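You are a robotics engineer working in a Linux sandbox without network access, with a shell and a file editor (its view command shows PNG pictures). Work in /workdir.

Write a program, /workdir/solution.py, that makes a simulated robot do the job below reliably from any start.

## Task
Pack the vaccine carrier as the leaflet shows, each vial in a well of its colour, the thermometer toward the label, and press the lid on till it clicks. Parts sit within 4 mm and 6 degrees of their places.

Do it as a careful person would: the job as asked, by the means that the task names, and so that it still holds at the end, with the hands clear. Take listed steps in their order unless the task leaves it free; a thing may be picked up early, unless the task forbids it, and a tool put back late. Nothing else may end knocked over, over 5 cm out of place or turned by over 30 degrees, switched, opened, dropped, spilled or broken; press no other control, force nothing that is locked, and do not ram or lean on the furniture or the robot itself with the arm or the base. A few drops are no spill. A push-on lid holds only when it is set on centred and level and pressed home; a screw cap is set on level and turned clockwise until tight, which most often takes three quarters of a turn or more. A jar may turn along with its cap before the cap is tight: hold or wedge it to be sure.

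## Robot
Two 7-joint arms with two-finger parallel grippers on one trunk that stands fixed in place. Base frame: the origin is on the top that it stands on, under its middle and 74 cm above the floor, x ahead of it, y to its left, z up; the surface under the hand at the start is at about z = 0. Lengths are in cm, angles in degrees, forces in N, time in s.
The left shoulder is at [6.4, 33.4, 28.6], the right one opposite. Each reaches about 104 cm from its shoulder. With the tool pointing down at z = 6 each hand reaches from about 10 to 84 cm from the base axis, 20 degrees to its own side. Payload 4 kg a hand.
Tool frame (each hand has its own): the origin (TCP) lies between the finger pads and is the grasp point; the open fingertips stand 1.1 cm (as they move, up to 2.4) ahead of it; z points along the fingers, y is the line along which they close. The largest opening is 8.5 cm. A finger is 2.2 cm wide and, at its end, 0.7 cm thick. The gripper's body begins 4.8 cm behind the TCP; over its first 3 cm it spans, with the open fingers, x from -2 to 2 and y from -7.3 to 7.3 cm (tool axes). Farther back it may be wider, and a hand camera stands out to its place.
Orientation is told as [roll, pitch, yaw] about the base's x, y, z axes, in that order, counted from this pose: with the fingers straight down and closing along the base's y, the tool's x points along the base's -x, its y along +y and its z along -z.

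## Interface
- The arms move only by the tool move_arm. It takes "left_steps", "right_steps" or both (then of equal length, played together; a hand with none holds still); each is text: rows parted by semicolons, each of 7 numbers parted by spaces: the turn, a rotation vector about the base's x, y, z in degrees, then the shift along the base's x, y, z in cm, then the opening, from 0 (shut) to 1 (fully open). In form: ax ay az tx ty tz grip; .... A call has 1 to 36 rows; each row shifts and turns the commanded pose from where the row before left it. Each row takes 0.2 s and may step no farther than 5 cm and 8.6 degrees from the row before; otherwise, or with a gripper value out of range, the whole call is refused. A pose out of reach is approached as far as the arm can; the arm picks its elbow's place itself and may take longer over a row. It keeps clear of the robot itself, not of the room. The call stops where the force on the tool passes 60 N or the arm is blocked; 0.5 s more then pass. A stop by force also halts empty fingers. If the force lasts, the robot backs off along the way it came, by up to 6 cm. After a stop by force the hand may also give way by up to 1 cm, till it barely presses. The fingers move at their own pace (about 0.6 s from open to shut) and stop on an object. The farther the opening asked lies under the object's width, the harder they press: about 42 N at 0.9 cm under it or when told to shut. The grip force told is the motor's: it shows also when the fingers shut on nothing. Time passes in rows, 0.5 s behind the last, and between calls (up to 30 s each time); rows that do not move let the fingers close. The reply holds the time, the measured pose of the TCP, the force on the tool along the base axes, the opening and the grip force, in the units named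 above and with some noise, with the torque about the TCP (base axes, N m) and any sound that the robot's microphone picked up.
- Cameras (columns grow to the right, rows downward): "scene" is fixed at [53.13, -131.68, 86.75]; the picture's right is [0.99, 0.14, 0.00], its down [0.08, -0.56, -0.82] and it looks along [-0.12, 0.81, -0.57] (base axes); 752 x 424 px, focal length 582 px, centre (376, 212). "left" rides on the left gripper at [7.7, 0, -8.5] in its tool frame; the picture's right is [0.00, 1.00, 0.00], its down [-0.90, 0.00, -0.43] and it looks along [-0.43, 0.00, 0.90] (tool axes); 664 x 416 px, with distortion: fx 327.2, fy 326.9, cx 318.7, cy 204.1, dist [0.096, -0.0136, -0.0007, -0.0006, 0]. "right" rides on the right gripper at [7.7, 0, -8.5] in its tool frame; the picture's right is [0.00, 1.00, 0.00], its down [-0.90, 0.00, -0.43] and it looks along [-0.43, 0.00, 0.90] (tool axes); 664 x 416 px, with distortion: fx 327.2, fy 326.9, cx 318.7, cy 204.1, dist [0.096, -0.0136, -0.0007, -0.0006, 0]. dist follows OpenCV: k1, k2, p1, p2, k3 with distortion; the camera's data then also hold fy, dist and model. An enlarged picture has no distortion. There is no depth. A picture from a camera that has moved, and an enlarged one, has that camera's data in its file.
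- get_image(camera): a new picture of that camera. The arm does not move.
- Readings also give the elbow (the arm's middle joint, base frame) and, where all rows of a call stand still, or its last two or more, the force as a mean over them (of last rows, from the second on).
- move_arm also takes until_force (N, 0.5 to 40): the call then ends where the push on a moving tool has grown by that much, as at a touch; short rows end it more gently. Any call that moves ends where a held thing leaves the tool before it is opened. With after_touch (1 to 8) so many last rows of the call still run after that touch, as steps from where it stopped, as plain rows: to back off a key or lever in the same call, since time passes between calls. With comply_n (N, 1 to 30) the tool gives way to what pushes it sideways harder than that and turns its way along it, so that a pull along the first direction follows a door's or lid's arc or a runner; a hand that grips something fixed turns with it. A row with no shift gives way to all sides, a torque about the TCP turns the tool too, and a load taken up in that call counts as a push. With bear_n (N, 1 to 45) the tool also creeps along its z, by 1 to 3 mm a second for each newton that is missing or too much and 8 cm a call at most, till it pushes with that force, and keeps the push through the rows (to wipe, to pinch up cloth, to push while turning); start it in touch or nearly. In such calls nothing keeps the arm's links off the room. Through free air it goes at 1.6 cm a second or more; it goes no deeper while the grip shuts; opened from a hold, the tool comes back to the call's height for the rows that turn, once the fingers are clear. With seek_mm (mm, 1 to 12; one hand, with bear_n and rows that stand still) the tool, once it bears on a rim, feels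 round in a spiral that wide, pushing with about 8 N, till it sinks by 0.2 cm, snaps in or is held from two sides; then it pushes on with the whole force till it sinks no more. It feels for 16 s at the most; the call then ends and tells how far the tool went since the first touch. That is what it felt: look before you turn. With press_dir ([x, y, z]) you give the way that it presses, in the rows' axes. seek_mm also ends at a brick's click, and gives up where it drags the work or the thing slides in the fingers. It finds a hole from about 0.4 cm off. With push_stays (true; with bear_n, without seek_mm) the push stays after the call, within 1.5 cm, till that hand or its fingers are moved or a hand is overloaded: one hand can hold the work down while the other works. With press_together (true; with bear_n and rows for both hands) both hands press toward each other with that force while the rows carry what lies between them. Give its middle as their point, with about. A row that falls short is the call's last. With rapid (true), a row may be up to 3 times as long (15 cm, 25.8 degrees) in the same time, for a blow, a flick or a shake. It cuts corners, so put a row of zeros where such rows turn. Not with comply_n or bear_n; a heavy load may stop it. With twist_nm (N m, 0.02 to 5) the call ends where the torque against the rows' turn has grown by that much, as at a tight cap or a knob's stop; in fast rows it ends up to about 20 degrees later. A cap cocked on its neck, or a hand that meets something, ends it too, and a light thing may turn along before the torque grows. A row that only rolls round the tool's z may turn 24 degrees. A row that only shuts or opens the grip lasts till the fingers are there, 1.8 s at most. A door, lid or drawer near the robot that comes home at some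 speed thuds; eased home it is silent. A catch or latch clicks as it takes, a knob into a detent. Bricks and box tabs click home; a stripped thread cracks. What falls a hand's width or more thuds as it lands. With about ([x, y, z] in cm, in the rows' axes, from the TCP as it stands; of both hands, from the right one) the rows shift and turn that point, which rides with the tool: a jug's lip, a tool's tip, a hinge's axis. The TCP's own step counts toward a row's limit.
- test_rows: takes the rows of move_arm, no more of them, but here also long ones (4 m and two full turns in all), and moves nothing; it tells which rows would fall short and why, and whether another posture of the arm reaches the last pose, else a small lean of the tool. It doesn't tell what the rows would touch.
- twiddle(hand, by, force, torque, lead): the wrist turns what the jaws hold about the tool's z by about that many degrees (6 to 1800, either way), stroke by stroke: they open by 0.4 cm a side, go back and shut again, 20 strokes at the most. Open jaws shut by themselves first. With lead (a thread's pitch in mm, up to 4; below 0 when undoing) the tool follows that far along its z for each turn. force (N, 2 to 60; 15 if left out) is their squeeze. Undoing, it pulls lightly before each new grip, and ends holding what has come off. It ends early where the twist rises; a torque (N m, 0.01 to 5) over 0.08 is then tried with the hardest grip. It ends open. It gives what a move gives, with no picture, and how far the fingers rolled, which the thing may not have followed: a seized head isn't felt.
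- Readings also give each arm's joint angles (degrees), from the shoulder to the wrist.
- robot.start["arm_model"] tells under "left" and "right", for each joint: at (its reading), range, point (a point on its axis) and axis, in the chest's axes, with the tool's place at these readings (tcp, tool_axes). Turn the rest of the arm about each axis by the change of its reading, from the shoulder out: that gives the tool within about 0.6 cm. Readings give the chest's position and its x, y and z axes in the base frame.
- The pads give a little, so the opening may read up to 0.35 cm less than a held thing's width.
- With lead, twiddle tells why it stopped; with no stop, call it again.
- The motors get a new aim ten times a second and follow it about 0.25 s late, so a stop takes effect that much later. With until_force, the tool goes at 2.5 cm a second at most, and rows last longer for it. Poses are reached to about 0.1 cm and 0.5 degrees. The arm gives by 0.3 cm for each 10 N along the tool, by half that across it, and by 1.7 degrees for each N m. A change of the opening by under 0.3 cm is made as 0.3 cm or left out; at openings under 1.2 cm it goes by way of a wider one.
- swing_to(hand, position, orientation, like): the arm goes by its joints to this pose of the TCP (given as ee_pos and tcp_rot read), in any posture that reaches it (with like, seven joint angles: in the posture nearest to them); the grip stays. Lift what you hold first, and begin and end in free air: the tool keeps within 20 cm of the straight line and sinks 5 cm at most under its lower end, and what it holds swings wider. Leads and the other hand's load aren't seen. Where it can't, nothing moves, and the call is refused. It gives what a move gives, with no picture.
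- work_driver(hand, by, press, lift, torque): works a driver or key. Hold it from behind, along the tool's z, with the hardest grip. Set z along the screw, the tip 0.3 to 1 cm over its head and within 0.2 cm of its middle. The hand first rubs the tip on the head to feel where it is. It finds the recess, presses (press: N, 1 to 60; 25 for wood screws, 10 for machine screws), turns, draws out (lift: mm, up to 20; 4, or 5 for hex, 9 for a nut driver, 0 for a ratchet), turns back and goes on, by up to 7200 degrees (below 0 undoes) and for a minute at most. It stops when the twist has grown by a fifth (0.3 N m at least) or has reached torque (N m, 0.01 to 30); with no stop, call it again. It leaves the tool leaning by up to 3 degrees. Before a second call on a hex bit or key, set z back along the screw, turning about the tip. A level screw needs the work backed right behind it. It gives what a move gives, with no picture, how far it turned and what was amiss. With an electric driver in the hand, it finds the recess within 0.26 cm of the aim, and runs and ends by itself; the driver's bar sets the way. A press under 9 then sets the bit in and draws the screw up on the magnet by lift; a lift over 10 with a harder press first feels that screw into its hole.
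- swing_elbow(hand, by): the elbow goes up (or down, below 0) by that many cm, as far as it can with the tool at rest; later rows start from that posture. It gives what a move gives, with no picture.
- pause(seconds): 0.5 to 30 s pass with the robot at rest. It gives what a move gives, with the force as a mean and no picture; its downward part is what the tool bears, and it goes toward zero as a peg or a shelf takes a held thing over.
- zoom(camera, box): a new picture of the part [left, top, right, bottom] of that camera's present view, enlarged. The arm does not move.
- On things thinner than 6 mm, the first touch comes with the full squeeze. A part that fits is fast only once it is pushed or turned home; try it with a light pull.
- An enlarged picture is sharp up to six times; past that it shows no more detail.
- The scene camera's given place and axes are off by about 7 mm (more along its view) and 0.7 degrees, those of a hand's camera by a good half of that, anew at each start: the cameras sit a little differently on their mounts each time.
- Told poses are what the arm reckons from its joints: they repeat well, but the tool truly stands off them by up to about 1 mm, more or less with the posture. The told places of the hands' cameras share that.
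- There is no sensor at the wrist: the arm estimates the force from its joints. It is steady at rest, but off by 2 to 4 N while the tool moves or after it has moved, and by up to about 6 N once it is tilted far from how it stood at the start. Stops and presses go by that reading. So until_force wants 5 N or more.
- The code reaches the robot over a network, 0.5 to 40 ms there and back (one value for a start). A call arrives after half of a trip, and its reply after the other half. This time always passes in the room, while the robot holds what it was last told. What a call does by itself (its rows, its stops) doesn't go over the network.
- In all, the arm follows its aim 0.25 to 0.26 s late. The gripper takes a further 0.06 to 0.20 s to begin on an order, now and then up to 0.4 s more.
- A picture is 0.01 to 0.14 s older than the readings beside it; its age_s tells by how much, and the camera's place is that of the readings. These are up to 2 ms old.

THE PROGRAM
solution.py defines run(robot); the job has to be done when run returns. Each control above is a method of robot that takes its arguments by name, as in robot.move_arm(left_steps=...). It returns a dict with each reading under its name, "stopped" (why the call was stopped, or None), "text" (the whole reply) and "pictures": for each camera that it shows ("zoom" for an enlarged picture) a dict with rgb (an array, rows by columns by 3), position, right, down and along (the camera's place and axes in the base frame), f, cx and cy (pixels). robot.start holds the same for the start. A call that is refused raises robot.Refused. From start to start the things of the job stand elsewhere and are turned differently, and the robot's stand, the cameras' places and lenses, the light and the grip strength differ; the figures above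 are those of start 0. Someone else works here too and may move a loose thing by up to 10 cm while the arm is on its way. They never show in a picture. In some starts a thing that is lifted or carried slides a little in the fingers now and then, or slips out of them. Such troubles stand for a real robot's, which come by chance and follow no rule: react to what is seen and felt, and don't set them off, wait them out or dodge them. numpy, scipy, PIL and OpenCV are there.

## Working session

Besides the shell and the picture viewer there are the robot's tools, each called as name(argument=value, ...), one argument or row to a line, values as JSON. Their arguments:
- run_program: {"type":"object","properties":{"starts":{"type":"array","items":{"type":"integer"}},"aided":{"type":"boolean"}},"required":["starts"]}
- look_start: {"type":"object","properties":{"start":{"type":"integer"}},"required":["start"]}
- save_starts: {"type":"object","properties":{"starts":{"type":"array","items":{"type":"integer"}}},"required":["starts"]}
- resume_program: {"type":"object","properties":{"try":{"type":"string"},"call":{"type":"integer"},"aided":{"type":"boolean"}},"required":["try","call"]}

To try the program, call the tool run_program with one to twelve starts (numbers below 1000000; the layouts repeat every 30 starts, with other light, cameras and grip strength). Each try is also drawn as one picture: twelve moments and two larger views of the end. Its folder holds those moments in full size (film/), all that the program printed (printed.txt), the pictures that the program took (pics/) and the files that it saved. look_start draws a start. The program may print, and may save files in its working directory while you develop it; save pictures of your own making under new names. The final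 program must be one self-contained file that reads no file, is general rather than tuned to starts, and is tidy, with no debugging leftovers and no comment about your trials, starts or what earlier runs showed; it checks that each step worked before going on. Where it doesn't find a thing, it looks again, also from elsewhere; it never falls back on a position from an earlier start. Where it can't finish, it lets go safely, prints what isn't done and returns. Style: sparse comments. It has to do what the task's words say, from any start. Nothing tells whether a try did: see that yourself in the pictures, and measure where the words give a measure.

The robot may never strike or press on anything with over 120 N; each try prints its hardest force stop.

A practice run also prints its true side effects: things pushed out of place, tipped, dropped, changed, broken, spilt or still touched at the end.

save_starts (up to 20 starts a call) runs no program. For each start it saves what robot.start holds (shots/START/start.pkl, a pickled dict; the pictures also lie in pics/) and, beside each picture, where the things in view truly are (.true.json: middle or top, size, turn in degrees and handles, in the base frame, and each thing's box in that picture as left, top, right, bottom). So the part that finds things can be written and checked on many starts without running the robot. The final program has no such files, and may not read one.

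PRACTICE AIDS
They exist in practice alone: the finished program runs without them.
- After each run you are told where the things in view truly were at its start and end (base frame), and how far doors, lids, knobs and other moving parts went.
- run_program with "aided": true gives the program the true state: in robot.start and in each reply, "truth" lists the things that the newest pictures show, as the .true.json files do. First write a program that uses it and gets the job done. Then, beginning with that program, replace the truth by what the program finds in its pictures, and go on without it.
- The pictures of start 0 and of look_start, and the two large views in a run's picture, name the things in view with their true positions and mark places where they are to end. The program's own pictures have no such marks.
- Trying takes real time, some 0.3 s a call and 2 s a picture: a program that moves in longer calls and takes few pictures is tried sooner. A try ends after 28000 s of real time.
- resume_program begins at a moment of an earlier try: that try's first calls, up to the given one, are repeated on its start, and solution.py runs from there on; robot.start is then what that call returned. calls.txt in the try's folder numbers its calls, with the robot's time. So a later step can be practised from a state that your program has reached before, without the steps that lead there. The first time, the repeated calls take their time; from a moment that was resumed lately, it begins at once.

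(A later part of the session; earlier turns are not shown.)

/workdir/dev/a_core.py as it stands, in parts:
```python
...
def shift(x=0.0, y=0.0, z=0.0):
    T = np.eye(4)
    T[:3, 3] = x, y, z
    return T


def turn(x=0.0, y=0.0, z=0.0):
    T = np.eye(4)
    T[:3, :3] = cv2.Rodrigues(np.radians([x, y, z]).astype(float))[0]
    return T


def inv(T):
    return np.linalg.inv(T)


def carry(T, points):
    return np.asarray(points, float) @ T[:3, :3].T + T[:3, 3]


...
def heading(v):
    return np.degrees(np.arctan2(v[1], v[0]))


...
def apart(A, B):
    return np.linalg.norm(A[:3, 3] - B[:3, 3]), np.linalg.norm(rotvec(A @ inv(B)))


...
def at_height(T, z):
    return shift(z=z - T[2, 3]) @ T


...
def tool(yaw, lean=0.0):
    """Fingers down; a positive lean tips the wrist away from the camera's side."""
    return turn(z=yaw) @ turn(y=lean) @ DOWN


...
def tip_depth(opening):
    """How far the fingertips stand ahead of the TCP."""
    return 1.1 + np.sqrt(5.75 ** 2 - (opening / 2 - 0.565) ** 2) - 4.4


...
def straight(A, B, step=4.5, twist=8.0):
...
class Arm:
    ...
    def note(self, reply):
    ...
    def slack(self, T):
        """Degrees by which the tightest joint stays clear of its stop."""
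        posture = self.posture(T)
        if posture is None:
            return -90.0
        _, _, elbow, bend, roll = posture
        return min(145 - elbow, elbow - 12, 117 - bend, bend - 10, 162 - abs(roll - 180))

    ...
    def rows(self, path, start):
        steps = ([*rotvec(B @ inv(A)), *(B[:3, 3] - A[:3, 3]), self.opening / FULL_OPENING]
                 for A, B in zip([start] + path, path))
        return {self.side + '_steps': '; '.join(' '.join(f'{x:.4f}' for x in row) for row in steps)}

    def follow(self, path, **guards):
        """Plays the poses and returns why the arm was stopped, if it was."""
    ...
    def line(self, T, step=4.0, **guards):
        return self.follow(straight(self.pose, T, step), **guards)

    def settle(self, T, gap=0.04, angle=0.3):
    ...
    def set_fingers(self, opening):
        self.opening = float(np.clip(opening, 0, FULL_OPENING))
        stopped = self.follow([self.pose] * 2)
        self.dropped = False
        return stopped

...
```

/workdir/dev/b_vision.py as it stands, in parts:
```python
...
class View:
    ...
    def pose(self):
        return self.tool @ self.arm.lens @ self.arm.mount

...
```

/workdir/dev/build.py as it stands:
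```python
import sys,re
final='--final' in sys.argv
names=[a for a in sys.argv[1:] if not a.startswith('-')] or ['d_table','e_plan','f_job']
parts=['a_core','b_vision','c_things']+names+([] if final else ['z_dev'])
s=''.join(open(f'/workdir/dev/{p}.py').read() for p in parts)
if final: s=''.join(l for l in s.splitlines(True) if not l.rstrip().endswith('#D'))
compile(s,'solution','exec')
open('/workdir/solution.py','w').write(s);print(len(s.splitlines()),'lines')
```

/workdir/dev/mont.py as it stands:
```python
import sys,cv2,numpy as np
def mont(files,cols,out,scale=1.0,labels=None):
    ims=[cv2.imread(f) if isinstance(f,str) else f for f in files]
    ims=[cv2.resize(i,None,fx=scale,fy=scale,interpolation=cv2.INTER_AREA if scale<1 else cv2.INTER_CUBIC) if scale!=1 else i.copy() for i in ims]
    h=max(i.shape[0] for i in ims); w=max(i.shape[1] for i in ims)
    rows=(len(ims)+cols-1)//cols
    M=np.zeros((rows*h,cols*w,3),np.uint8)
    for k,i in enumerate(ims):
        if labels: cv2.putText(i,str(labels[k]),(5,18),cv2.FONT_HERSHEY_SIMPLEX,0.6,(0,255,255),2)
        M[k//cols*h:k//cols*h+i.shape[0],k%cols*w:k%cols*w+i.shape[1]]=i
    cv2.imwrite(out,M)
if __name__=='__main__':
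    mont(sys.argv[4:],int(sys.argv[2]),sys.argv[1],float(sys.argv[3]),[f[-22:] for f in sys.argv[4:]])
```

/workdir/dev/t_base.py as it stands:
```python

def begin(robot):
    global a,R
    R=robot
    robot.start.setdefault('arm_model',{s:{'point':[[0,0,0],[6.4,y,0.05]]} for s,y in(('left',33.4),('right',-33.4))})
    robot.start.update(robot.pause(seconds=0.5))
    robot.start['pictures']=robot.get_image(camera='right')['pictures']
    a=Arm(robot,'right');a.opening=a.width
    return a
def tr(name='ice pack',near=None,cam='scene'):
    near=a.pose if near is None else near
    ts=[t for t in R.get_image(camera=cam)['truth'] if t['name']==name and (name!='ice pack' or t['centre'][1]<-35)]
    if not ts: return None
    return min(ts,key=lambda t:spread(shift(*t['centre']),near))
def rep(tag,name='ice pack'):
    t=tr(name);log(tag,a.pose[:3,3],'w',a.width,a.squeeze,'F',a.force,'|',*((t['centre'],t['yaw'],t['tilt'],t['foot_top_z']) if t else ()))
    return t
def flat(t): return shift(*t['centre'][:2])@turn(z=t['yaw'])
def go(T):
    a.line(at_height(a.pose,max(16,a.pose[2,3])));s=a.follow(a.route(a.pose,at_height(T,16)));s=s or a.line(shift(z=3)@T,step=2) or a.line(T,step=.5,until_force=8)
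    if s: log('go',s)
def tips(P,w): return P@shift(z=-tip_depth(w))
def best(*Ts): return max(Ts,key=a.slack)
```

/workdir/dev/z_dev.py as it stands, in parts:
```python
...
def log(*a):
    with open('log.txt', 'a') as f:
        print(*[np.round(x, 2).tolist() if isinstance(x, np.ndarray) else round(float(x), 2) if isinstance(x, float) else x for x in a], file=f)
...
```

resume_program(
  try="023_start3",
  call=119,
  aided=true,
)

```text
start 3: the program ran to its end; ended at 219 s after 30 calls; force stops 0; side effects: none; picture: runs/024_start3/film.png
truly, at the start (base frame, cm): ice pack middle [67.8, -39.0, 4.8], turned -148.0 degrees; ice pack middle [53.1, -41.0, 4.8], turned -54.0 degrees; ice pack middle [57.8, -25.3, 5.2], turned 52.0 degrees; ice pack middle [62.5, -29.0, 5.2], turned 52.0 degrees; vial insert middle [14.5, 2.6, 3.6], turned -22.0 degrees; vaccine vial middle [9.8, 11.6, 2.5], turned 162.0 degrees; vaccine vial middle [4.2, 22.2, 2.5], turned -133.0 degrees; diluent vial middle [32.7, 23.7, 2.5], turned -35.0 degrees; diluent vial middle [25.5, 20.4, 2.5], turned 32.0 degrees; thermometer middle [19.7, 11.2, 3.4], turned 41.0 degrees; foam pad middle [23.8, -33.3, 1.7], turned 45.0 degrees; carrier lid middle [44.1, 13.3, 4.6], turned -53.0 degrees; ice pack rack middle [55.4, -23.4, 1.3], turned -38.0 degrees; vaccine carrier middle [31.5, -11.0, 4.9], turned -45.0 degrees; leaflet middle [71.5, -11.8, 13.3], turned -50.0 degrees
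truly, at the end (base frame, cm): ice pack middle [54.3, -48.9, 1.4], turned -180.0 degrees; ice pack middle [26.7, -6.1, 6.8], turned -135.0 degrees; ice pack middle [58.7, -24.2, 5.2], turned 52.0 degrees; ice pack middle [62.8, -28.4, 5.2], turned 52.0 degrees; vial insert middle [14.5, 2.6, 3.6], turned -22.0 degrees; vaccine vial middle [9.8, 11.6, 2.5], turned 162.0 degrees; vaccine vial middle [4.2, 22.2, 2.5], turned -133.0 degrees; diluent vial middle [32.7, 23.7, 2.5], turned -35.0 degrees; diluent vial middle [25.5, 20.4, 2.5], turned 32.0 degrees; thermometer middle [19.7, 11.2, 3.4], turned 41.0 degrees; foam pad middle [23.8, -33.3, 1.7], turned 45.0 degrees; carrier lid middle [44.1, 13.3, 4.6], turned -53.0 degrees; ice pack rack middle [55.4, -23.4, 1.3], turned -38.0 degrees; leaflet middle [71.5, -11.8, 13.3], turned -50.0 degrees; vaccine carrier middle [31.5, -11.0, 4.9], turned -45.0 degrees
```

```bash
cd /workdir/runs/024_start3; cut -c1-260 log.txt; cat printed.txt | head
```

```text
start [54.33, -48.69, 9.73] w 0.0 27.7 F [-0.2, 0.8, -0.7] | [54.3, -48.7, 1.4] 179.0 90 [0.0, 2.8]
[0.41, 0.0, 5.26] [-0.42, -0.0, -0.91]
pressed [54.36, -43.45, 5.23] w 0.0 25.0 F [-4.1, 2.5, 10.9] | [54.3, -48.7, 1.4] 179.0 90 [0.0, 2.8]
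10 [54.57, -43.23, 5.09] w 0.0 24.3 F [-5.9, 0.7, 18.0] | [54.5, -48.8, 1.4] 179.0 90 [0.0, 2.8]
20 [54.1, -42.06, 3.19] w 0.0 27.7 F [-1.5, 0.7, -2.0] | [54.3, -49.3, 1.5] 179.0 91 [0.0, 3.0]
30 [54.53, -41.49, 4.57] w 0.0 27.8 F [-3.4, -0.4, -0.9] | [54.3, -48.9, 1.4] -180.0 90 [0.0, 2.8]
40 [54.47, -40.9, 4.09] w 0.0 27.9 F [-0.8, 0.0, 0.4] | [54.3, -48.9, 1.4] -180.0 90 [0.0, 2.8]
50 [54.44, -40.34, 3.89] w 0.0 27.9 F [-0.7, 2.6, -2.1] | [54.3, -48.9, 1.4] -180.0 90 [0.0, 2.8]
60 [54.44, -40.04, 3.5] w 0.0 27.8 F [-1.5, 1.5, 0.7] | [54.3, -48.9, 1.4] -180.0 90 [0.0, 2.8]
70 [54.45, -39.78, 3.23] w 0.0 28.1 F [-1.1, 1.3, -1.3] | [54.3, -48.9, 1.4] -180.0 90 [0.0, 2.8]
80 [54.46, -39.63, 2.68] w 0.0 27.9 F [-1.3, 0.9, 0.4] | [54.3, -48.9, 1.4] -180.0 90 [0.0, 2.8]
back [54.47, -37.55, 2.7] w 0.0 28.1 F [-1.3, -1.8, -0.7] | [54.3, -48.9, 1.4] -180.0 90 [0.0, 2.8]
end [54.54, -33.53, 14.7] w 0.0 27.7 F [-1.8, 0.6, -0.9] | [54.3, -48.9, 1.4] -180.0 90 [0.0, 2.8]
```

```bash
cd /workdir/dev; cat > t_exp5.py <<'E'

def run(robot):
    a=begin(robot);t=rep('start');P=flat(t)
    P=min((P,P@turn(z=180)),key=lambda Q:(Q@shift(0,4.75))[1,3])
    a.set_fingers(0)
    for yaw,half in((180,1.1),(90,.7)):
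      for d in(1.4,1.0,.7):
        a.line(at_height(a.pose,8));t=tr();Q=flat(t);P=min((Q,Q@turn(z=180)),key=lambda X:apart(X,P)[1])
        E=P@shift(0,4.75,0)@turn(z=90)
        T=best(*(E@shift(half-d,0,2.8)@tool(yaw+k)@shift(z=-tip_depth(0)) for k in(0,180)))
        if apart(a.pose,T)[1]>20: go(shift(z=.5)@T)
        else: a.line(shift(z=1)@T)
        a.line(shift(z=-1)@T,step=.2);log('--',yaw,d)
        for u in(0,.5,1):
            if u: a.line(shift(*u*E[:3,0])@shift(z=-1)@T,step=.15)
            t=tr();log(u,(inv(E)@a.pose)[:3,3]-[half-d,0,2.8+tip_depth(0)],(a.force@E[:3,:3]).round(1),'pack',carry(inv(E),t['centre'])+[4.75,0,-1.4],t['tilt'])
E
python3 build.py t_base t_exp5
```

```text
786 lines
```

resume_program(
  try="023_start3",
  call=119,
  aided=true,
)

```text
start 3: the program ran to its end; ended at 262 s after 64 calls; force stops 0; side effects: none; picture: runs/025_start3/film.png
truly, at the start (base frame, cm): ice pack middle [67.8, -39.0, 4.8], turned -148.0 degrees; ice pack middle [53.1, -41.0, 4.8], turned -54.0 degrees; ice pack middle [57.8, -25.3, 5.2], turned 52.0 degrees; ice pack middle [62.5, -29.0, 5.2], turned 52.0 degrees; vial insert middle [14.5, 2.6, 3.6], turned -22.0 degrees; vaccine vial middle [9.8, 11.6, 2.5], turned 162.0 degrees; vaccine vial middle [4.2, 22.2, 2.5], turned -133.0 degrees; diluent vial middle [32.7, 23.7, 2.5], turned -35.0 degrees; diluent vial middle [25.5, 20.4, 2.5], turned 32.0 degrees; thermometer middle [19.7, 11.2, 3.4], turned 41.0 degrees; foam pad middle [23.8, -33.3, 1.7], turned 45.0 degrees; carrier lid middle [44.1, 13.3, 4.6], turned -53.0 degrees; ice pack rack middle [55.4, -23.4, 1.3], turned -38.0 degrees; vaccine carrier middle [31.5, -11.0, 4.9], turned -45.0 degrees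; leaflet middle [71.5, -11.8, 13.3], turned -50.0 degrees
truly, at the end (base frame, cm): ice pack middle [54.9, -48.3, 1.4], turned 164.0 degrees; ice pack middle [26.7, -6.1, 6.8], turned -135.0 degrees; ice pack middle [57.8, -25.3, 5.2], turned 52.0 degrees; ice pack middle [62.5, -29.0, 5.2], turned 52.0 degrees; vial insert middle [14.5, 2.6, 3.6], turned -22.0 degrees; foam pad middle [23.8, -33.3, 1.7], turned 45.0 degrees; carrier lid middle [44.1, 13.3, 4.6], turned -53.0 degrees; ice pack rack middle [55.4, -23.4, 1.3], turned -38.0 degrees
```

```bash
cd /workdir/runs/025_start3; cut -c1-260 log.txt; cat printed.txt | head
```

```text
start [54.33, -48.69, 9.73] w 0.0 27.7 F [-0.2, 0.8, -0.7] | [54.3, -48.7, 1.4] 179.0 90 [0.0, 2.8]
-- 180 1.4
0 [0.04, 0.12, -0.04] [-3.1, -5.0, 16.0] pack [-0.0, 0.1, 0.0] 90
0.5 [0.61, 0.57, -0.01] [-0.9, -2.8, 28.3] pack [0.59, 0.61, 0.0] 90
1 [0.63, 0.56, -0.02] [-6.6, -1.3, 44.4] pack [0.59, 0.61, 0.0] 90
-- 180 1.0
0 [0.03, -0.03, -0.03] [-1.9, -6.0, 15.6] pack [-0.0, 0.1, 0.0] 90
0.5 [0.23, 0.4, -0.06] [-6.7, -5.9, 32.6] pack [0.28, 0.51, 0.0] 90
1 [1.18, 0.64, -0.03] [-5.8, -2.3, 40.5] pack [1.17, 0.74, 0.0] 90
-- 180 0.7
0 [0.06, 0.09, -0.03] [-2.3, -7.2, 16.1] pack [-0.0, 0.0, 0.0] 90
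0.5 [0.2, 0.26, -0.06] [-7.6, -9.6, 33.5] pack [0.1, 0.1, 0.1] 89
1 [1.77, 0.65, -0.1] [3.0, -1.2, 35.7] pack [1.78, 0.66, 1.8] 64
go stopped in row 6 (right hand): the force on the tool changed by as much as was asked; the commanded pose now lies on the row's line, as far along as the tool got
-- 90 1.4
0 [0.04, 0.01, -1.0] [0.3, -0.3, -1.2] pack [-5.04, -0.02, 0.0] 90
0.5 [0.45, 0.03, -0.99] [-1.0, -1.1, -0.5] pack [-5.04, -0.02, 0.0] 90
1 [1.0, -0.08, -1.07] [-1.0, -1.0, -0.8] pack [-5.04, -0.02, 0.0] 90
-- 90 1.0
0 [-0.02, 0.08, -0.04] [0.2, -4.9, 16.1] pack [0.0, 0.0, 0.0] 90
0.5 [0.02, 0.16, -0.04] [-7.1, -8.6, 33.4] pack [0.1, 0.02, 0.0] 90
1 [0.74, 0.59, -0.05] [-9.8, -4.6, 48.4] pack [0.8, 0.51, 0.0] 90
-- 90 0.7
0 [0.05, 0.14, -0.04] [-0.5, -6.4, 17.2] pack [-0.02, 0.1, 0.0] 90
0.5 [0.21, 0.13, -0.07] [-2.5, -12.7, 35.6] pack [0.07, 0.12, 0.3] 86
1 [1.17, -0.21, -2.81] [-0.7, -1.2, -0.8] pack [-1.72, 0.29, 0.0] 90
```

```bash
cd /workdir/dev; cat >> t_base.py <<'E'
def slide(P,Q):
    a.set_fingers(5)
    G=max((turn(z=k)@shift(z=2.8)@tool(0)@shift(z=-tip_depth(5)) for k in range(0,360,90)),key=lambda G:min(a.slack(P@G),a.slack(Q@G)))
    go(shift(z=.5)@P@G);D=shift(z=-.7)
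    path=straight(a.pose,D@P@G,.3)+straight(D@P@G,D@Q@G,1.5,6)+straight(D@Q@G,shift(z=4)@Q@G,1)
    s=a.follow(path)
    if s: log('slide',s)
def play(path,start):
    return a.note(R.move_arm(**a.rows(path,start)))
E
cat > t_exp5.py <<'E'

def run(robot):
    a=begin(robot);t=rep('start');P=flat(t)
    Q=shift(50,-50)@turn(z=70);P=min((P,P@turn(z=180)),key=lambda X:apart(X,Q)[1])
    slide(P,Q);t=rep('slid');P=flat(t);P=min((P,P@turn(z=180)),key=lambda X:apart(X,Q)[1])
    a.set_fingers(0)
    E=P@shift(0,4.75,0)@turn(z=90)   # x outward, origin at the edge
    r=.53;d=1.3
    def hand(th,down,lead):
        c=carry(shift(-r+r*np.radians(th),0,r)@turn(y=th),[r-d,0,2.8-r]);al=min(48,th+4)
        return E@shift(lead,0,-down)@shift(*c)@tool(0,al)@shift(-1.1,0,-tip_depth(0))
    go(hand(0,-.6,0));a.settle(hand(0,-.6,0));last=a.pose
    H=lambda th:hand(th,np.interp(th,[0,20,45,80],[1.1,1.0,.35,.25]),np.interp(th,[0,8,30,50,80],[.3,.7,.55,0,-.2]))
    play(straight(last,H(0),.3),last);last=H(0);rep('pressed')
    ths=[0,10,20,30,40,50,60,70,80,90]
    for t0,t1 in zip(ths,ths[1:]):
        path=[H(x) for x in np.linspace(t0,t1,4)[1:]];s=play(path,last);last=path[-1];log(s) if s else 0
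        t=tr();log(t1,carry(inv(E)@a.pose,[1.1,0,tip_depth(0)]),(a.force@E[:3,:3]).round(1),'pack',carry(inv(E),t['centre']),90-t['tilt'])
    a.line(shift(*2*E[:3,0])@a.pose,step=.4);rep('back');a.line(shift(z=12)@shift(*4*E[:3,0])@a.pose,step=2);rep('end')
E
python3 build.py t_base t_exp5
```

```text
798 lines
```

resume_program(
  try="023_start3",
  call=119,
  aided=true,
)

```text
start 3: the program ran to its end; ended at 239 s after 42 calls; force stops 0; side effects: none; picture: runs/026_start3/film.png
truly, at the start (base frame, cm): ice pack middle [67.8, -39.0, 4.8], turned -148.0 degrees; ice pack middle [53.1, -41.0, 4.8], turned -54.0 degrees; ice pack middle [57.8, -25.3, 5.2], turned 52.0 degrees; ice pack middle [62.5, -29.0, 5.2], turned 52.0 degrees; vial insert middle [14.5, 2.6, 3.6], turned -22.0 degrees; vaccine vial middle [9.8, 11.6, 2.5], turned 162.0 degrees; vaccine vial middle [4.2, 22.2, 2.5], turned -133.0 degrees; diluent vial middle [32.7, 23.7, 2.5], turned -35.0 degrees; diluent vial middle [25.5, 20.4, 2.5], turned 32.0 degrees; thermometer middle [19.7, 11.2, 3.4], turned 41.0 degrees; foam pad middle [23.8, -33.3, 1.7], turned 45.0 degrees; carrier lid middle [44.1, 13.3, 4.6], turned -53.0 degrees; ice pack rack middle [55.4, -23.4, 1.3], turned -38.0 degrees; vaccine carrier middle [31.5, -11.0, 4.9], turned -45.0 degrees; leaflet middle [71.5, -11.8, 13.3], turned -50.0 degrees
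truly, at the end (base frame, cm): ice pack middle [50.4, -48.9, 1.4], turned -140.0 degrees; ice pack middle [26.7, -6.1, 6.8], turned -135.0 degrees; ice pack middle [57.8, -25.3, 5.2], turned 52.0 degrees; ice pack middle [62.5, -29.0, 5.2], turned 52.0 degrees; vial insert middle [14.5, 2.6, 3.6], turned -22.0 degrees; vaccine vial middle [9.8, 11.6, 2.5], turned 162.0 degrees; vaccine vial middle [4.2, 22.2, 2.5], turned -133.0 degrees; thermometer middle [19.7, 11.2, 3.4], turned 41.0 degrees; foam pad middle [23.8, -33.3, 1.7], turned 45.0 degrees; carrier lid middle [44.1, 13.3, 4.6], turned -53.0 degrees; ice pack rack middle [55.4, -23.4, 1.3], turned -38.0 degrees; vaccine carrier middle [31.5, -11.0, 4.9], turned -45.0 degrees; leaflet middle [71.5, -11.8, 13.3], turned -50.0 degrees
```

```bash
cd /workdir/runs/026_start3; cut -c1-260 log.txt; cat printed.txt | head
```

```text
start [54.33, -48.69, 9.73] w 0.0 27.7 F [-0.2, 0.8, -0.7] | [54.3, -48.7, 1.4] 179.0 90 [0.0, 2.8]
slid [49.96, -49.99, 9.03] w 4.95 0.1 F [-1.4, -0.7, -0.4] | [50.7, -49.2, 1.4] -140.0 90 [0.0, 2.8]
pressed [47.62, -45.5, 5.17] w 0.0 24.7 F [-4.0, -0.3, 22.4] | [50.7, -49.2, 1.4] -140.0 90 [0.0, 2.8]
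10 [-0.43, -0.02, 2.89] [0.8, 2.8, 17.8] pack [-4.25, -0.03, 2.5] -15
20 [0.1, -0.06, 2.82] [1.6, 2.8, 18.4] pack [-3.75, -0.05, 3.2] -25
30 [0.77, -0.11, 2.56] [4.2, -0.7, 8.0] pack [-2.97, -0.06, 3.9] -40
40 [1.0, -0.02, 2.3] [1.8, 1.0, -1.0] pack [-4.33, 0.04, 1.4] 0
50 [1.22, 0.09, 2.28] [2.6, 0.9, -0.7] pack [-4.33, 0.04, 1.4] 0
60 [1.56, 0.06, 2.05] [1.7, 0.9, -0.5] pack [-4.33, 0.04, 1.4] 0
70 [1.86, 0.0, 1.81] [2.2, 1.3, 0.2] pack [-4.33, 0.04, 1.4] 0
80 [2.07, 0.01, 1.62] [2.3, 0.2, 2.0] pack [-4.33, 0.04, 1.4] 0
90 [2.1, 0.01, 1.63] [-2.0, 0.9, 10.3] pack [-4.33, 0.04, 1.4] 0
back [43.37, -40.53, 2.4] w 0.0 28.2 F [0.5, -4.5, 10.8] | [50.4, -48.9, 1.4] -140.0 90 [0.0, 2.8]
end [40.64, -37.07, 13.81] w 0.0 28.0 F [-0.8, 1.0, -1.4] | [50.4, -48.9, 1.4] -140.0 90 [0.0, 2.8]
```

```bash
cd /workdir/dev; cat > t_exp6.py <<'E'

def run(robot):
    a=begin(robot);t=rep('start');P=flat(t)
    a.set_fingers(0)
    for name,C in(('pack',P@shift(z=2.8)),('table',shift(40,-48,0))):
        T=shift(*C[:3,3])@tool(180)@shift(z=-tip_depth(0));go(shift(z=.5)@T);last=a.pose
        tang=turn(z=heading(T[:3,3]-a.shoulder)+90)
        for dz in(-1,-1.8):
          for s in(1.5,-1.5,0):
            N=shift(*s*tang[:3,0])@shift(z=dz)@T;play(straight(last,N,.4),last);last=N
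            log(name,dz,s,(inv(tang)@shift(*-T[:3,3])@a.pose)[:3,3],(a.force@tang[:3,:3]).round(1))
        play(straight(last,shift(z=6)@T,1),last);log((a.force@tang[:3,:3]).round(1))
    # tip shape
    for rx,ry in((0,0),(0,20),(0,45),(20,0),(40,0)):
        Rr=shift(40,-48,0)@turn(x=rx,y=-ry)@tool(180)@shift(z=-tip_depth(0))
        low=carry(Rr,[[x,y,tip_depth(0)] for x in(-1.1,1.1) for y in(-.7,.7)])[:,2].min();T=shift(z=-low)@Rr
        a.line(shift(z=3)@T);a.line(shift(z=.3)@T);last=a.pose;play(straight(last,shift(z=-.6)@T,.2),last);log(rx,ry,a.pose[2,3]-T[2,3],a.force)
        play(straight(shift(z=-.6)@T,shift(z=4)@T,1),shift(z=-.6)@T)
E
python3 build.py t_base t_exp6
```

```text
797 lines
```

resume_program(
  try="023_start3",
  call=119,
  aided=true,
)

```text
start 3: the program ran to its end; ended at 262 s after 46 calls; force stops 0; side effects: none; picture: runs/027_start3/film.png
truly, at the start (base frame, cm): ice pack middle [67.8, -39.0, 4.8], turned -148.0 degrees; ice pack middle [53.1, -41.0, 4.8], turned -54.0 degrees; ice pack middle [57.8, -25.3, 5.2], turned 52.0 degrees; ice pack middle [62.5, -29.0, 5.2], turned 52.0 degrees; vial insert middle [14.5, 2.6, 3.6], turned -22.0 degrees; vaccine vial middle [9.8, 11.6, 2.5], turned 162.0 degrees; vaccine vial middle [4.2, 22.2, 2.5], turned -133.0 degrees; diluent vial middle [32.7, 23.7, 2.5], turned -35.0 degrees; diluent vial middle [25.5, 20.4, 2.5], turned 32.0 degrees; thermometer middle [19.7, 11.2, 3.4], turned 41.0 degrees; foam pad middle [23.8, -33.3, 1.7], turned 45.0 degrees; carrier lid middle [44.1, 13.3, 4.6], turned -53.0 degrees; ice pack rack middle [55.4, -23.4, 1.3], turned -38.0 degrees; vaccine carrier middle [31.5, -11.0, 4.9], turned -45.0 degrees; leaflet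 middle [71.5, -11.8, 13.3], turned -50.0 degrees
truly, at the end (base frame, cm): ice pack middle [54.4, -49.1, 1.4], turned -179.0 degrees; ice pack middle [26.7, -6.1, 6.8], turned -135.0 degrees; ice pack middle [57.8, -25.3, 5.2], turned 52.0 degrees; ice pack middle [62.5, -29.0, 5.2], turned 52.0 degrees; vial insert middle [14.5, 2.6, 3.6], turned -22.0 degrees; vaccine vial middle [9.8, 11.6, 2.5], turned 162.0 degrees; vaccine vial middle [4.2, 22.2, 2.5], turned -133.0 degrees; diluent vial middle [32.7, 23.7, 2.5], turned -35.0 degrees; diluent vial middle [25.5, 20.4, 2.5], turned 32.0 degrees; thermometer middle [19.7, 11.2, 3.4], turned 41.0 degrees; foam pad middle [23.8, -33.3, 1.7], turned 45.0 degrees; carrier lid middle [44.1, 13.3, 4.6], turned -53.0 degrees; ice pack rack middle [55.4, -23.4, 1.3], turned -38.0 degrees; vaccine carrier middle [31.5, -11.0, 4.9], turned -45.0 degrees
```

```bash
cd /workdir/runs/027_start3; cut -c1-260 log.txt; cat printed.txt | head; python3 -c "import mujoco" ; python3 -c "import numba"; which gcc g++ cc
```

```text
start [54.33, -48.69, 9.73] w 0.0 27.7 F [-0.2, 0.8, -0.7] | [54.3, -48.7, 1.4] 179.0 90 [0.0, 2.8]
pack -1 1.5 [1.54, -0.36, -0.05] [-1.5, 1.6, 15.0]
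pack -1 -1.5 [-1.37, -0.38, -0.05] [0.2, 1.6, 14.4]
pack -1 0 [-0.0, -0.36, -0.03] [-1.2, 1.6, 14.2]
pack -1.8 1.5 [1.55, -0.65, -0.03] [-3.8, 1.6, 26.7]
pack -1.8 -1.5 [-1.32, -0.64, -0.04] [0.8, 0.7, 28.6]
pack -1.8 0 [-0.36, -0.63, -0.03] [-4.8, 0.9, 26.0]
[-1.0, 1.8, -2.9]
table -1 1.5 [0.76, -0.02, -0.04] [-13.0, 3.2, 21.3]
table -1 -1.5 [-0.72, -0.22, -0.02] [12.0, 2.6, 19.1]
table -1 0 [-0.68, -0.22, -0.03] [-10.0, 0.6, 19.9]
table -1.8 1.5 [0.23, -0.31, -0.03] [-21.2, 5.0, 39.0]
table -1.8 -1.5 [-0.12, -0.34, -0.01] [19.5, 3.4, 40.7]
table -1.8 0 [-0.08, -0.34, -0.03] [-2.4, 2.4, 37.6]
[1.2, 1.4, -3.1]
0 0 -0.03 [-1.7, 3.0, 13.3]
0 20 -0.01 [-2.0, 1.9, 13.6]
0 45 3.18 [-1.9, 0.7, -1.4]
20 0 -0.16 [-1.0, 0.5, 7.3]
40 0 -0.21 [-0.4, 1.9, 4.7]Traceback (most recent call last):
  File "<string>", line 1, in <module>
    import numba
ModuleNotFoundError: No module named 'numba'
which: no gcc in (/usr/local/sbin:/usr/local/bin:/usr/sbin:/usr/bin:/sbin:/bin)
which: no g++ in (/usr/local/sbin:/usr/local/bin:/usr/sbin:/usr/bin:/sbin:/bin)
which: no cc in (/usr/local/sbin:/usr/local/bin:/usr/sbin:/usr/bin:/sbin:/bin)
```

```bash
cd /workdir/dev
cat > t_exp5.py <<'E'

def run(robot):
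    a=begin(robot);t=rep('start');P=flat(t)
    Q=shift(54,-48)@turn(z=75)
    for k in range(3):
        P=min((P,P@turn(z=180)),key=lambda X:apart(X,Q)[1])
        if apart(P,Q)[1]<15: break
        slide(P,Q);t=rep('slid');P=flat(t)
    P=min((P,P@turn(z=180)),key=lambda X:apart(X,Q)[1])
    E=P@shift(0,4.75,0)@turn(z=90)   # x outward, origin at the edge
    r=.53;w=7.5;ph=np.degrees(np.arcsin(2.5/w))
    # between the tips, in the frame of the lying pack
    mid=shift(-9.5+w/2*np.cos(np.radians(ph)),0,2.8-1.25)@turn(y=-ph)
    def hand(th,down,yaw): return E@shift(-r+r*np.radians(th),0,r-down)@turn(y=th)@shift(r,0,-r)@mid@tool(yaw)@shift(z=-tip_depth(w))
    yaw=max((90,-90),key=lambda y:min(a.slack(hand(th,0,y)) for th in(0,40,82)));log([a.slack(hand(th,0,yaw)) for th in(0,20,40,60,82)])
    a.set_fingers(8.5);go(hand(0,-.6,yaw));a.settle(hand(0,-.6,yaw));last=a.pose
    H=lambda th:hand(th,np.interp(th,[0,50,82],[.5,.5,.2]),yaw)
    play(straight(last,H(0),.3),last);last=H(0);rep('pressed')
    a.opening=w-.5;play([last]*3,last);rep('closed')
    ths=[0,8,16,30,45,60,72,82]
    for t0,t1 in zip(ths,ths[1:]):
        path=[H(x) for x in np.linspace(t0,t1,5)[1:]];s=play(path,last);last=path[-1];log(s) if s else 0
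        t=tr();log(t1,(inv(E)@a.pose)[:3,3]-(inv(E)@last)[:3,3],(a.force@E[:3,:3]).round(1),a.width,a.squeeze,'pack',carry(inv(E),t['centre']),90-t['tilt'])
    a.opening=8.5;play([last]*3,last);rep('open')
    a.line(shift(z=.5)@a.pose@shift(z=-6),step=1);rep('back');a.line(shift(z=10)@a.pose,step=2);rep('end')
E
python3 build.py t_base t_exp5
```

```text
804 lines
```

resume_program(
  try="023_start3",
  call=119,
  aided=true,
)

```text
start 3: the program ran to its end; ended at 263 s after 56 calls; force stops 0; side effects: none; picture: runs/028_start3/film.png
truly, at the start (base frame, cm): ice pack middle [67.8, -39.0, 4.8], turned -148.0 degrees; ice pack middle [53.1, -41.0, 4.8], turned -54.0 degrees; ice pack middle [57.8, -25.3, 5.2], turned 52.0 degrees; ice pack middle [62.5, -29.0, 5.2], turned 52.0 degrees; vial insert middle [14.5, 2.6, 3.6], turned -22.0 degrees; vaccine vial middle [9.8, 11.6, 2.5], turned 162.0 degrees; vaccine vial middle [4.2, 22.2, 2.5], turned -133.0 degrees; diluent vial middle [32.7, 23.7, 2.5], turned -35.0 degrees; diluent vial middle [25.5, 20.4, 2.5], turned 32.0 degrees; thermometer middle [19.7, 11.2, 3.4], turned 41.0 degrees; foam pad middle [23.8, -33.3, 1.7], turned 45.0 degrees; carrier lid middle [44.1, 13.3, 4.6], turned -53.0 degrees; ice pack rack middle [55.4, -23.4, 1.3], turned -38.0 degrees; vaccine carrier middle [31.5, -11.0, 4.9], turned -45.0 degrees; leaflet middle [71.5, -11.8, 13.3], turned -50.0 degrees
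truly, at the end (base frame, cm): ice pack middle [53.8, -48.0, 1.4], turned -179.0 degrees; ice pack middle [26.7, -6.1, 6.8], turned -135.0 degrees; ice pack middle [59.2, -23.4, 5.2], turned 52.0 degrees; ice pack middle [62.5, -29.0, 5.2], turned 52.0 degrees; vial insert middle [14.5, 2.6, 3.6], turned -22.0 degrees; vaccine vial middle [9.8, 11.6, 2.5], turned 162.0 degrees; diluent vial middle [32.7, 23.7, 2.5], turned -35.0 degrees; diluent vial middle [25.5, 20.4, 2.5], turned 32.0 degrees; thermometer middle [19.7, 11.2, 3.4], turned 41.0 degrees; foam pad middle [23.8, -33.3, 1.7], turned 45.0 degrees; carrier lid middle [44.1, 13.3, 4.6], turned -53.0 degrees; ice pack rack middle [55.4, -23.4, 1.3], turned -38.0 degrees; leaflet middle [71.5, -11.8, 13.3], turned -50.0 degrees; vaccine carrier middle [31.5, -11.0, 4.9], turned -45.0 degrees
```

```bash
cd /workdir/runs/028_start3; cut -c1-260 log.txt; cat printed.txt | head
```

```text
start [54.33, -48.69, 9.73] w 0.0 27.7 F [-0.2, 0.8, -0.7] | [54.3, -48.7, 1.4] 179.0 90 [0.0, 2.8]
slid [54.05, -47.99, 8.94] w 5.0 0.2 F [-1.5, 0.4, -1.0] | [54.1, -48.7, 1.4] -180.0 90 [0.0, 2.8]
slid [54.0, -48.08, 8.94] w 5.0 0.1 F [-1.2, 0.8, -2.6] | [53.9, -48.6, 1.4] -179.0 90 [0.0, 2.8]
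slid [54.02, -47.94, 9.02] w 5.0 0.0 F [-1.7, 0.0, -2.2] | [53.8, -48.6, 1.4] -179.0 90 [0.0, 2.8]
[np.float64(46.90339289551919), np.float64(32.61034194215713), np.float64(31.75861719911503), np.float64(44.77781336819772), np.float64(42.53957173467791)]
pressed [53.81, -50.31, 2.6] w 8.53 0.6 F [-2.2, -0.6, 2.0] | [53.8, -48.6, 1.4] -179.0 90 [0.0, 2.8]
closed [53.87, -50.39, 3.01] w 7.08 0.5 F [-1.6, 1.4, 0.4] | [53.8, -48.0, 1.4] -179.0 90 [0.0, 2.8]
8 [-0.01, -0.12, 0.52] [0.5, 0.8, -1.2] 7.08 0.1 pack [-4.15, -0.01, 1.4] 0
16 [-0.12, -0.16, 0.56] [2.6, 0.6, -0.9] 7.08 0.0 pack [-4.15, -0.01, 1.4] 0
30 [-0.1, -0.03, 0.46] [-1.1, 0.4, -1.0] 7.08 0.1 pack [-4.15, -0.01, 1.4] 0
45 [-0.14, -0.1, 0.54] [-0.2, 1.3, -0.5] 7.08 0.0 pack [-4.15, -0.01, 1.4] 0
60 [-0.09, -0.04, 0.48] [1.3, 1.9, -2.2] 7.08 0.1 pack [-4.15, -0.01, 1.4] 0
72 [-0.09, -0.09, 0.57] [1.7, 1.3, 0.3] 7.08 0.1 pack [-4.15, -0.01, 1.4] 0
82 [-0.12, -0.0, 0.52] [2.6, 2.9, 0.2] 7.08 0.1 pack [-4.15, -0.01, 1.4] 0
open [53.72, -42.08, 7.09] w 8.53 0.0 F [-2.9, 1.9, -0.1] | [53.8, -48.0, 1.4] -179.0 90 [0.0, 2.8]
back [53.67, -36.74, 10.39] w 8.53 0.1 F [-3.3, 1.1, -1.0] | [53.8, -48.0, 1.4] -179.0 90 [0.0, 2.8]
end [53.63, -36.79, 20.34] w 8.53 0.1 F [-2.9, 1.4, -2.2] | [53.8, -48.0, 1.4] -179.0 90 [0.0, 2.8]
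```

```bash
cd /workdir/dev; python3 - <<'E'
s=open('t_base.py').read()
s=s.replace("a.set_fingers(5)","a.set_fingers(7.6)").replace("tip_depth(5)) for k in range(0,360,90))","tip_depth(7.6)) for k in (90,270))")
s=s.replace("def play(path,start):\n    return a.note(R.move_arm(**a.rows(path,start)))","def play(path,start,**k):\n    return a.note(R.move_arm(**a.rows(path,start),**k))")
open('t_base.py','w').write(s)
s=open('t_exp5.py').read()
i=s.index("    r=.53")
s=s[:i]+'''    r=.53;w=7.5;ph=np.degrees(np.arcsin(2.3/w))
    mid=shift(-9.5+w/2*np.cos(np.radians(ph)),0,2.8-1.15)@turn(y=-ph)
    def hand(th,yaw): return E@shift(-r+r*np.radians(th),0,r)@turn(y=th)@shift(r,0,-r)@mid@tool(yaw)@shift(z=-tip_depth(w))
    yaw=max((90,-90),key=lambda y:min(a.slack(hand(th,y)) for th in(0,40,82)))
    H=lambda th:hand(th,yaw)
    a.set_fingers(8.3);go(shift(z=.3)@H(0));a.settle(shift(z=.3)@H(0));last=H(0);rep('ready')
    B=dict(bear_n=12,press_dir=[0,0,-1])
    play([last]*4,last,**B);rep('pressed')
    a.opening=w-.4;play([last]*5,last,**B);rep('closed');log(a.heard[-420:])
    ths=[0,8,16,30,45,60,72,82]
    for t0,t1 in zip(ths,ths[1:]):
        path=[H(x) for x in np.linspace(t0,t1,6)[1:]];s=play(path,last,**B);last=path[-1];log(s) if s else 0
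        t=tr();log(t1,(inv(E)@a.pose)[:3,3]-(inv(E)@last)[:3,3],(a.force@E[:3,:3]).round(1),a.width,a.squeeze,'pack',carry(inv(E),t['centre']),90-t['tilt'])
        if t['tilt']==90: break
    a.opening=8.5;play([last]*3,last);rep('open')
    a.line(shift(z=.5)@a.pose@shift(z=-6),step=1);rep('back');a.line(shift(z=10)@a.pose,step=2);rep('end')
'''
open('t_exp5.py','w').write(s)
E
python3 build.py t_base t_exp5
```

```text
805 lines
```

resume_program(
  try="023_start3",
  call=119,
  aided=true,
)

```text
start 3: the program ran to its end; ended at 231 s after 31 calls; force stops 0; side effects: none; picture: runs/029_start3/film.png
truly, at the start (base frame, cm): ice pack middle [67.8, -39.0, 4.8], turned -148.0 degrees; ice pack middle [53.1, -41.0, 4.8], turned -54.0 degrees; ice pack middle [57.8, -25.3, 5.2], turned 52.0 degrees; ice pack middle [62.5, -29.0, 5.2], turned 52.0 degrees; vial insert middle [14.5, 2.6, 3.6], turned -22.0 degrees; vaccine vial middle [9.8, 11.6, 2.5], turned 162.0 degrees; vaccine vial middle [4.2, 22.2, 2.5], turned -133.0 degrees; diluent vial middle [32.7, 23.7, 2.5], turned -35.0 degrees; diluent vial middle [25.5, 20.4, 2.5], turned 32.0 degrees; thermometer middle [19.7, 11.2, 3.4], turned 41.0 degrees; foam pad middle [23.8, -33.3, 1.7], turned 45.0 degrees; carrier lid middle [44.1, 13.3, 4.6], turned -53.0 degrees; ice pack rack middle [55.4, -23.4, 1.3], turned -38.0 degrees; vaccine carrier middle [31.5, -11.0, 4.9], turned -45.0 degrees; leaflet middle [71.5, -11.8, 13.3], turned -50.0 degrees
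truly, at the end (base frame, cm): ice pack middle [54.2, -47.8, 1.4], turned -106.0 degrees; ice pack middle [26.7, -6.1, 6.8], turned -135.0 degrees; ice pack middle [57.8, -25.3, 5.2], turned 52.0 degrees; ice pack middle [62.5, -29.0, 5.2], turned 52.0 degrees; vial insert middle [14.5, 2.6, 3.6], turned -22.0 degrees; diluent vial middle [25.5, 20.4, 2.5], turned 32.0 degrees; foam pad middle [23.8, -33.3, 1.7], turned 45.0 degrees; carrier lid middle [44.1, 13.3, 4.6], turned -53.0 degrees; ice pack rack middle [55.4, -23.4, 1.3], turned -38.0 degrees; leaflet middle [71.5, -11.8, 13.3], turned -50.0 degrees
```

```bash
cd /workdir/runs/029_start3; cut -c1-260 log.txt; cat printed.txt | head
```

```text
start [54.33, -48.69, 9.73] w 0.0 27.7 F [-0.2, 0.8, -0.7] | [54.3, -48.7, 1.4] 179.0 90 [0.0, 2.8]
slid [54.03, -48.03, 8.31] w 7.6 0.1 F [-1.5, 0.7, -0.5] | [54.3, -47.8, 1.4] -106.0 90 [0.0, 2.8]
ready [55.89, -48.26, 3.44] w 8.32 0.0 F [-0.7, -1.7, -1.4] | [54.3, -47.8, 1.4] -106.0 90 [0.0, 2.8]
pressed [55.94, -48.23, 2.47] w 8.53 6.5 F [-1.3, 0.3, 11.5] | [54.3, -47.8, 1.4] -106.0 90 [0.0, 2.8]
closed [56.04, -48.3, 3.02] w 7.28 19.9 F [0.6, -0.9, 13.2] | [54.4, -47.8, 1.4] -106.0 90 [0.0, 2.8]
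 -0.9, 13.2]
right_mean force: [-0.78, -0.99, 13.68]
right_wrist_torque: [0.26, 0.52, 0.08]
right_grip_width: 7.28
right_grasp_force: 19.9
right_joint angles: [-38.6, 72.3, -57.7, 63.5, 49.3, 87.7, 61.5]
right_elbow: [36.69, -58.61, 41.91]
right joints allow a turn about the tool's z of: [300.0, -120.0]
chest position: [-0.01, -0.02, 28.57]
chest axes: [[1.0, 0.0, 0.0002], [0.0, 1.0, -0.0002], [-0.0002, 0.0002, 1.0]]
stopped in row 3 (right hand): the held thing left the tool; the commanded pose is now the measured one
8 [-0.57, -0.02, -0.61] [0.4, 0.3, -0.6] 7.12 0.7 pack [-4.65, 0.03, 1.4] 0
open [55.97, -48.25, 3.25] w 8.53 0.1 F [0.1, -0.1, -1.5] | [54.2, -47.8, 1.4] -106.0 90 [0.0, 2.8]
back [57.72, -48.68, 9.48] w 8.53 0.2 F [-1.0, -0.9, 0.8] | [54.2, -47.8, 1.4] -106.0 90 [0.0, 2.8]
end [57.68, -48.67, 19.48] w 8.53 0.1 F [-0.5, 1.0, -2.7] | [54.2, -47.8, 1.4] -106.0 90 [0.0, 2.8]
```

```bash
cd /workdir/runs/029_start3; sed -n 120,152p calls.txt | tr '\n' ';'; ls film pics | head -40
```

```text
120 196.3 s pause;121 196.4 s get_image;122 196.4 s get_image;123 198.0 s move_arm;124 198.9 s move_arm;125 201.8 s move_arm;126 203.4 s move_arm;127 205.1 s move_arm;128 210.1 s move_arm;129 210.1 s get_image;130 211.4 s move_arm;131 212.3 s move_arm;132 215.5 s move_arm;133 217.0 s move_arm;134 218.9 s move_arm;135 219.7 s move_arm;136 220.4 s move_arm;137 221.1 s move_arm;138 221.2 s get_image;139 222.5 s move_arm;140 222.5 s get_image;141 224.5 s move_arm;142 224.5 s get_image;143 225.6 s move_arm;144 225.6 s get_image;145 227.0 s move_arm;146 227.0 s get_image;147 228.9 s move_arm;148 229.0 s get_image;149 230.5 s move_arm;150 230.6 s get_image;film:
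00_194s.png
01_196s.png
02_210s.png
03_210s.png
04_221s.png
05_223s.png
06_225s.png
07_226s.png
08_227s.png
09_229s.png
10_231s.png
11_231s.png

pics:
151_right.json
151_right.png
152_scene.json
152_scene.png
160_scene.json
160_scene.png
169_scene.json
169_scene.png
171_scene.json
171_scene.png
173_scene.json
173_scene.png
175_scene.json
175_scene.png
177_scene.json
177_scene.png
179_scene.json
179_scene.png
181_scene.json
181_scene.png
```

```bash
cd /workdir/dev; cat > t_exp7.py <<'E'

def run(robot):
    a=begin(robot);t=rep('start');P=flat(t)
    P=min((P,P@turn(z=180)),key=lambda X:apart(X,turn(z=75))[1])
    E=P@shift(0,4.75,0)@turn(z=90)
    r=.53;w=7.5;ph=np.degrees(np.arcsin(2.3/w))
    mid=shift(-9.5+w/2*np.cos(np.radians(ph)),0,2.8-1.15)@turn(y=-ph)
    def hand(th,yaw): return E@shift(-r+r*np.radians(th),0,r)@turn(y=th)@shift(r,0,-r)@mid@tool(yaw)@shift(z=-tip_depth(w))
    yaw=max((90,-90),key=lambda y:min(a.slack(hand(th,y)) for th in(0,40,82)))
    H=lambda th:hand(th,yaw)
    def st(tag):
        t=tr(cam='right');X=inv(E)@a.pose
        log(tag,'tips',*(carry(X,[0,s*a.width/2,tip_depth(a.width)])[::2] for s in(1,-1)),np.degrees(np.arcsin(X[0,2])),(a.force@E[:3,:3]).round(1),a.width,a.squeeze,'pack',carry(inv(E),t['centre'])[::2],90-t['tilt'],t['foot_top_z'])
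    a.opening=8.3;last=H(0);st('ready')
    B=dict(bear_n=8,press_dir=[0,0,-1])
    play([last]*4,last,**B);st('pressed')
    a.opening=w-.3;play([last]*5,last,**B);st('closed')
    ths=[0,2,4,7,10,16,30,45,60,72,82]
    for t0,t1 in zip(ths,ths[1:]):
        path=[H(x) for x in np.linspace(t0,t1,4)[1:]];s=play(path,last,**B);last=path[-1];log(s) if s else 0
        st(t1)
        if s: break
E
python3 build.py t_base t_exp7
```

```text
801 lines
```

resume_program(
  try="029_start3",
  call=138,
  aided=true,
)

```text
start 3: the program ran to its end; ended at 239 s after 28 calls; force stops 0; side effects: vc pack is still touched; picture: runs/030_start3/film.png
truly, at the start (base frame, cm): ice pack middle [67.8, -39.0, 4.8], turned -148.0 degrees; ice pack middle [53.1, -41.0, 4.8], turned -54.0 degrees; ice pack middle [57.8, -25.3, 5.2], turned 52.0 degrees; ice pack middle [62.5, -29.0, 5.2], turned 52.0 degrees; vial insert middle [14.5, 2.6, 3.6], turned -22.0 degrees; vaccine vial middle [9.8, 11.6, 2.5], turned 162.0 degrees; vaccine vial middle [4.2, 22.2, 2.5], turned -133.0 degrees; diluent vial middle [32.7, 23.7, 2.5], turned -35.0 degrees; diluent vial middle [25.5, 20.4, 2.5], turned 32.0 degrees; thermometer middle [19.7, 11.2, 3.4], turned 41.0 degrees; foam pad middle [23.8, -33.3, 1.7], turned 45.0 degrees; carrier lid middle [44.1, 13.3, 4.6], turned -53.0 degrees; ice pack rack middle [55.4, -23.4, 1.3], turned -38.0 degrees; vaccine carrier middle [31.5, -11.0, 4.9], turned -45.0 degrees; leaflet middle [71.5, -11.8, 13.3], turned -50.0 degrees
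truly, at the end (base frame, cm): ice pack middle [51.8, -47.2, 1.4], turned -106.0 degrees; ice pack middle [26.7, -6.1, 6.8], turned -135.0 degrees; ice pack middle [57.8, -25.3, 5.2], turned 52.0 degrees; ice pack middle [62.5, -29.0, 5.2], turned 52.0 degrees; vial insert middle [14.5, 2.6, 3.6], turned -22.0 degrees; vaccine vial middle [9.8, 11.6, 2.5], turned 162.0 degrees; vaccine vial middle [4.2, 22.2, 2.5], turned -133.0 degrees; diluent vial middle [32.7, 23.7, 2.5], turned -35.0 degrees; diluent vial middle [25.5, 20.4, 2.5], turned 32.0 degrees; thermometer middle [19.7, 11.2, 3.4], turned 41.0 degrees; carrier lid middle [44.1, 13.3, 4.6], turned -53.0 degrees; ice pack rack middle [55.4, -23.4, 1.3], turned -38.0 degrees; vaccine carrier middle [31.5, -11.0, 4.9], turned -45.0 degrees; leaflet middle [71.5, -11.8, 13.3], turned -50.0 degrees
```

```bash
cd /workdir/runs/030_start3; cut -c1-260 log.txt; cat printed.txt | head; python3 ../../dev/mont.py ../../dev/m1.png 3 0.75 $(ls pics/*right.png | sed -n 2,7p)
```

```text
start [55.89, -48.25, 3.41] w 8.32 0.0 F [-0.6, -1.7, -1.5] | [54.3, -47.8, 1.4] -106.0 90 [0.0, 2.8]
ready tips [-10.0, 1.01] [-2.08, 3.54] 17.7 [0.1, 1.8, -1.5] 8.32 0.0 pack [-4.75, 1.4] 0 [0.0, 2.8]
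pressed tips [-10.07, 0.12] [-2.03, 2.72] 17.9 [1.8, 1.6, 7.3] 8.45 5.0 pack [-4.75, 1.4] 0 [0.0, 2.8]
closed tips [-9.69, 0.49] [-2.5, 2.94] 18.8 [0.2, 1.5, -1.6] 7.6 0.1 pack [-4.56, 1.4] 0 [0.0, 2.8]
2 tips [-9.62, 0.55] [-2.59, 2.69] 16.9 [0.0, 0.0, 6.6] 7.35 3.7 pack [-4.56, 1.4] 0 [0.0, 2.8]
4 tips [-9.59, 0.78] [-2.43, 2.68] 14.9 [0.1, 0.9, 8.7] 7.4 4.9 pack [-4.56, 1.4] 0 [0.0, 2.8]
7 tips [-9.47, 1.14] [-2.23, 2.68] 12.0 [0.5, 1.0, 7.2] 7.4 4.1 pack [-4.56, 1.4] 0 [0.0, 2.8]
10 tips [-9.34, 1.53] [-2.23, 2.67] 9.1 [-1.8, 1.7, 10.3] 7.2 8.3 pack [-4.56, 1.4] 0 [0.0, 2.8]
16 tips [-9.24, 2.31] [-1.97, 2.66] 2.8 [-0.8, 0.9, 10.7] 7.28 9.1 pack [-4.43, 1.4] 0 [0.0, 2.8]
30 tips [-8.01, 3.4] [-1.01, 1.95] -11.7 [1.2, -1.3, 2.2] 7.15 0.3 pack [-4.34, 1.4] 0 [0.0, 2.8]
45 tips [-6.44, 4.55] [0.05, 1.32] -26.4 [3.3, -0.3, 1.3] 7.25 1.4 pack [-3.54, 1.4] 0 [0.0, 2.8]
60 tips [-4.66, 5.51] [0.77, 0.7] -41.5 [1.2, -0.2, 2.3] 7.25 0.1 pack [-2.69, 1.4] 0 [0.0, 2.8]
72 tips [-3.78, 5.76] [1.36, 0.25] -47.0 [2.3, 0.0, 3.3] 7.53 0.0 pack [-2.18, 1.4] 0 [0.0, 2.8]
82 tips [-3.75, 5.76] [1.4, 0.24] -47.0 [1.3, 0.6, 2.9] 7.55 0.6 pack [-2.18, 1.4] 0 [0.0, 2.8]
```

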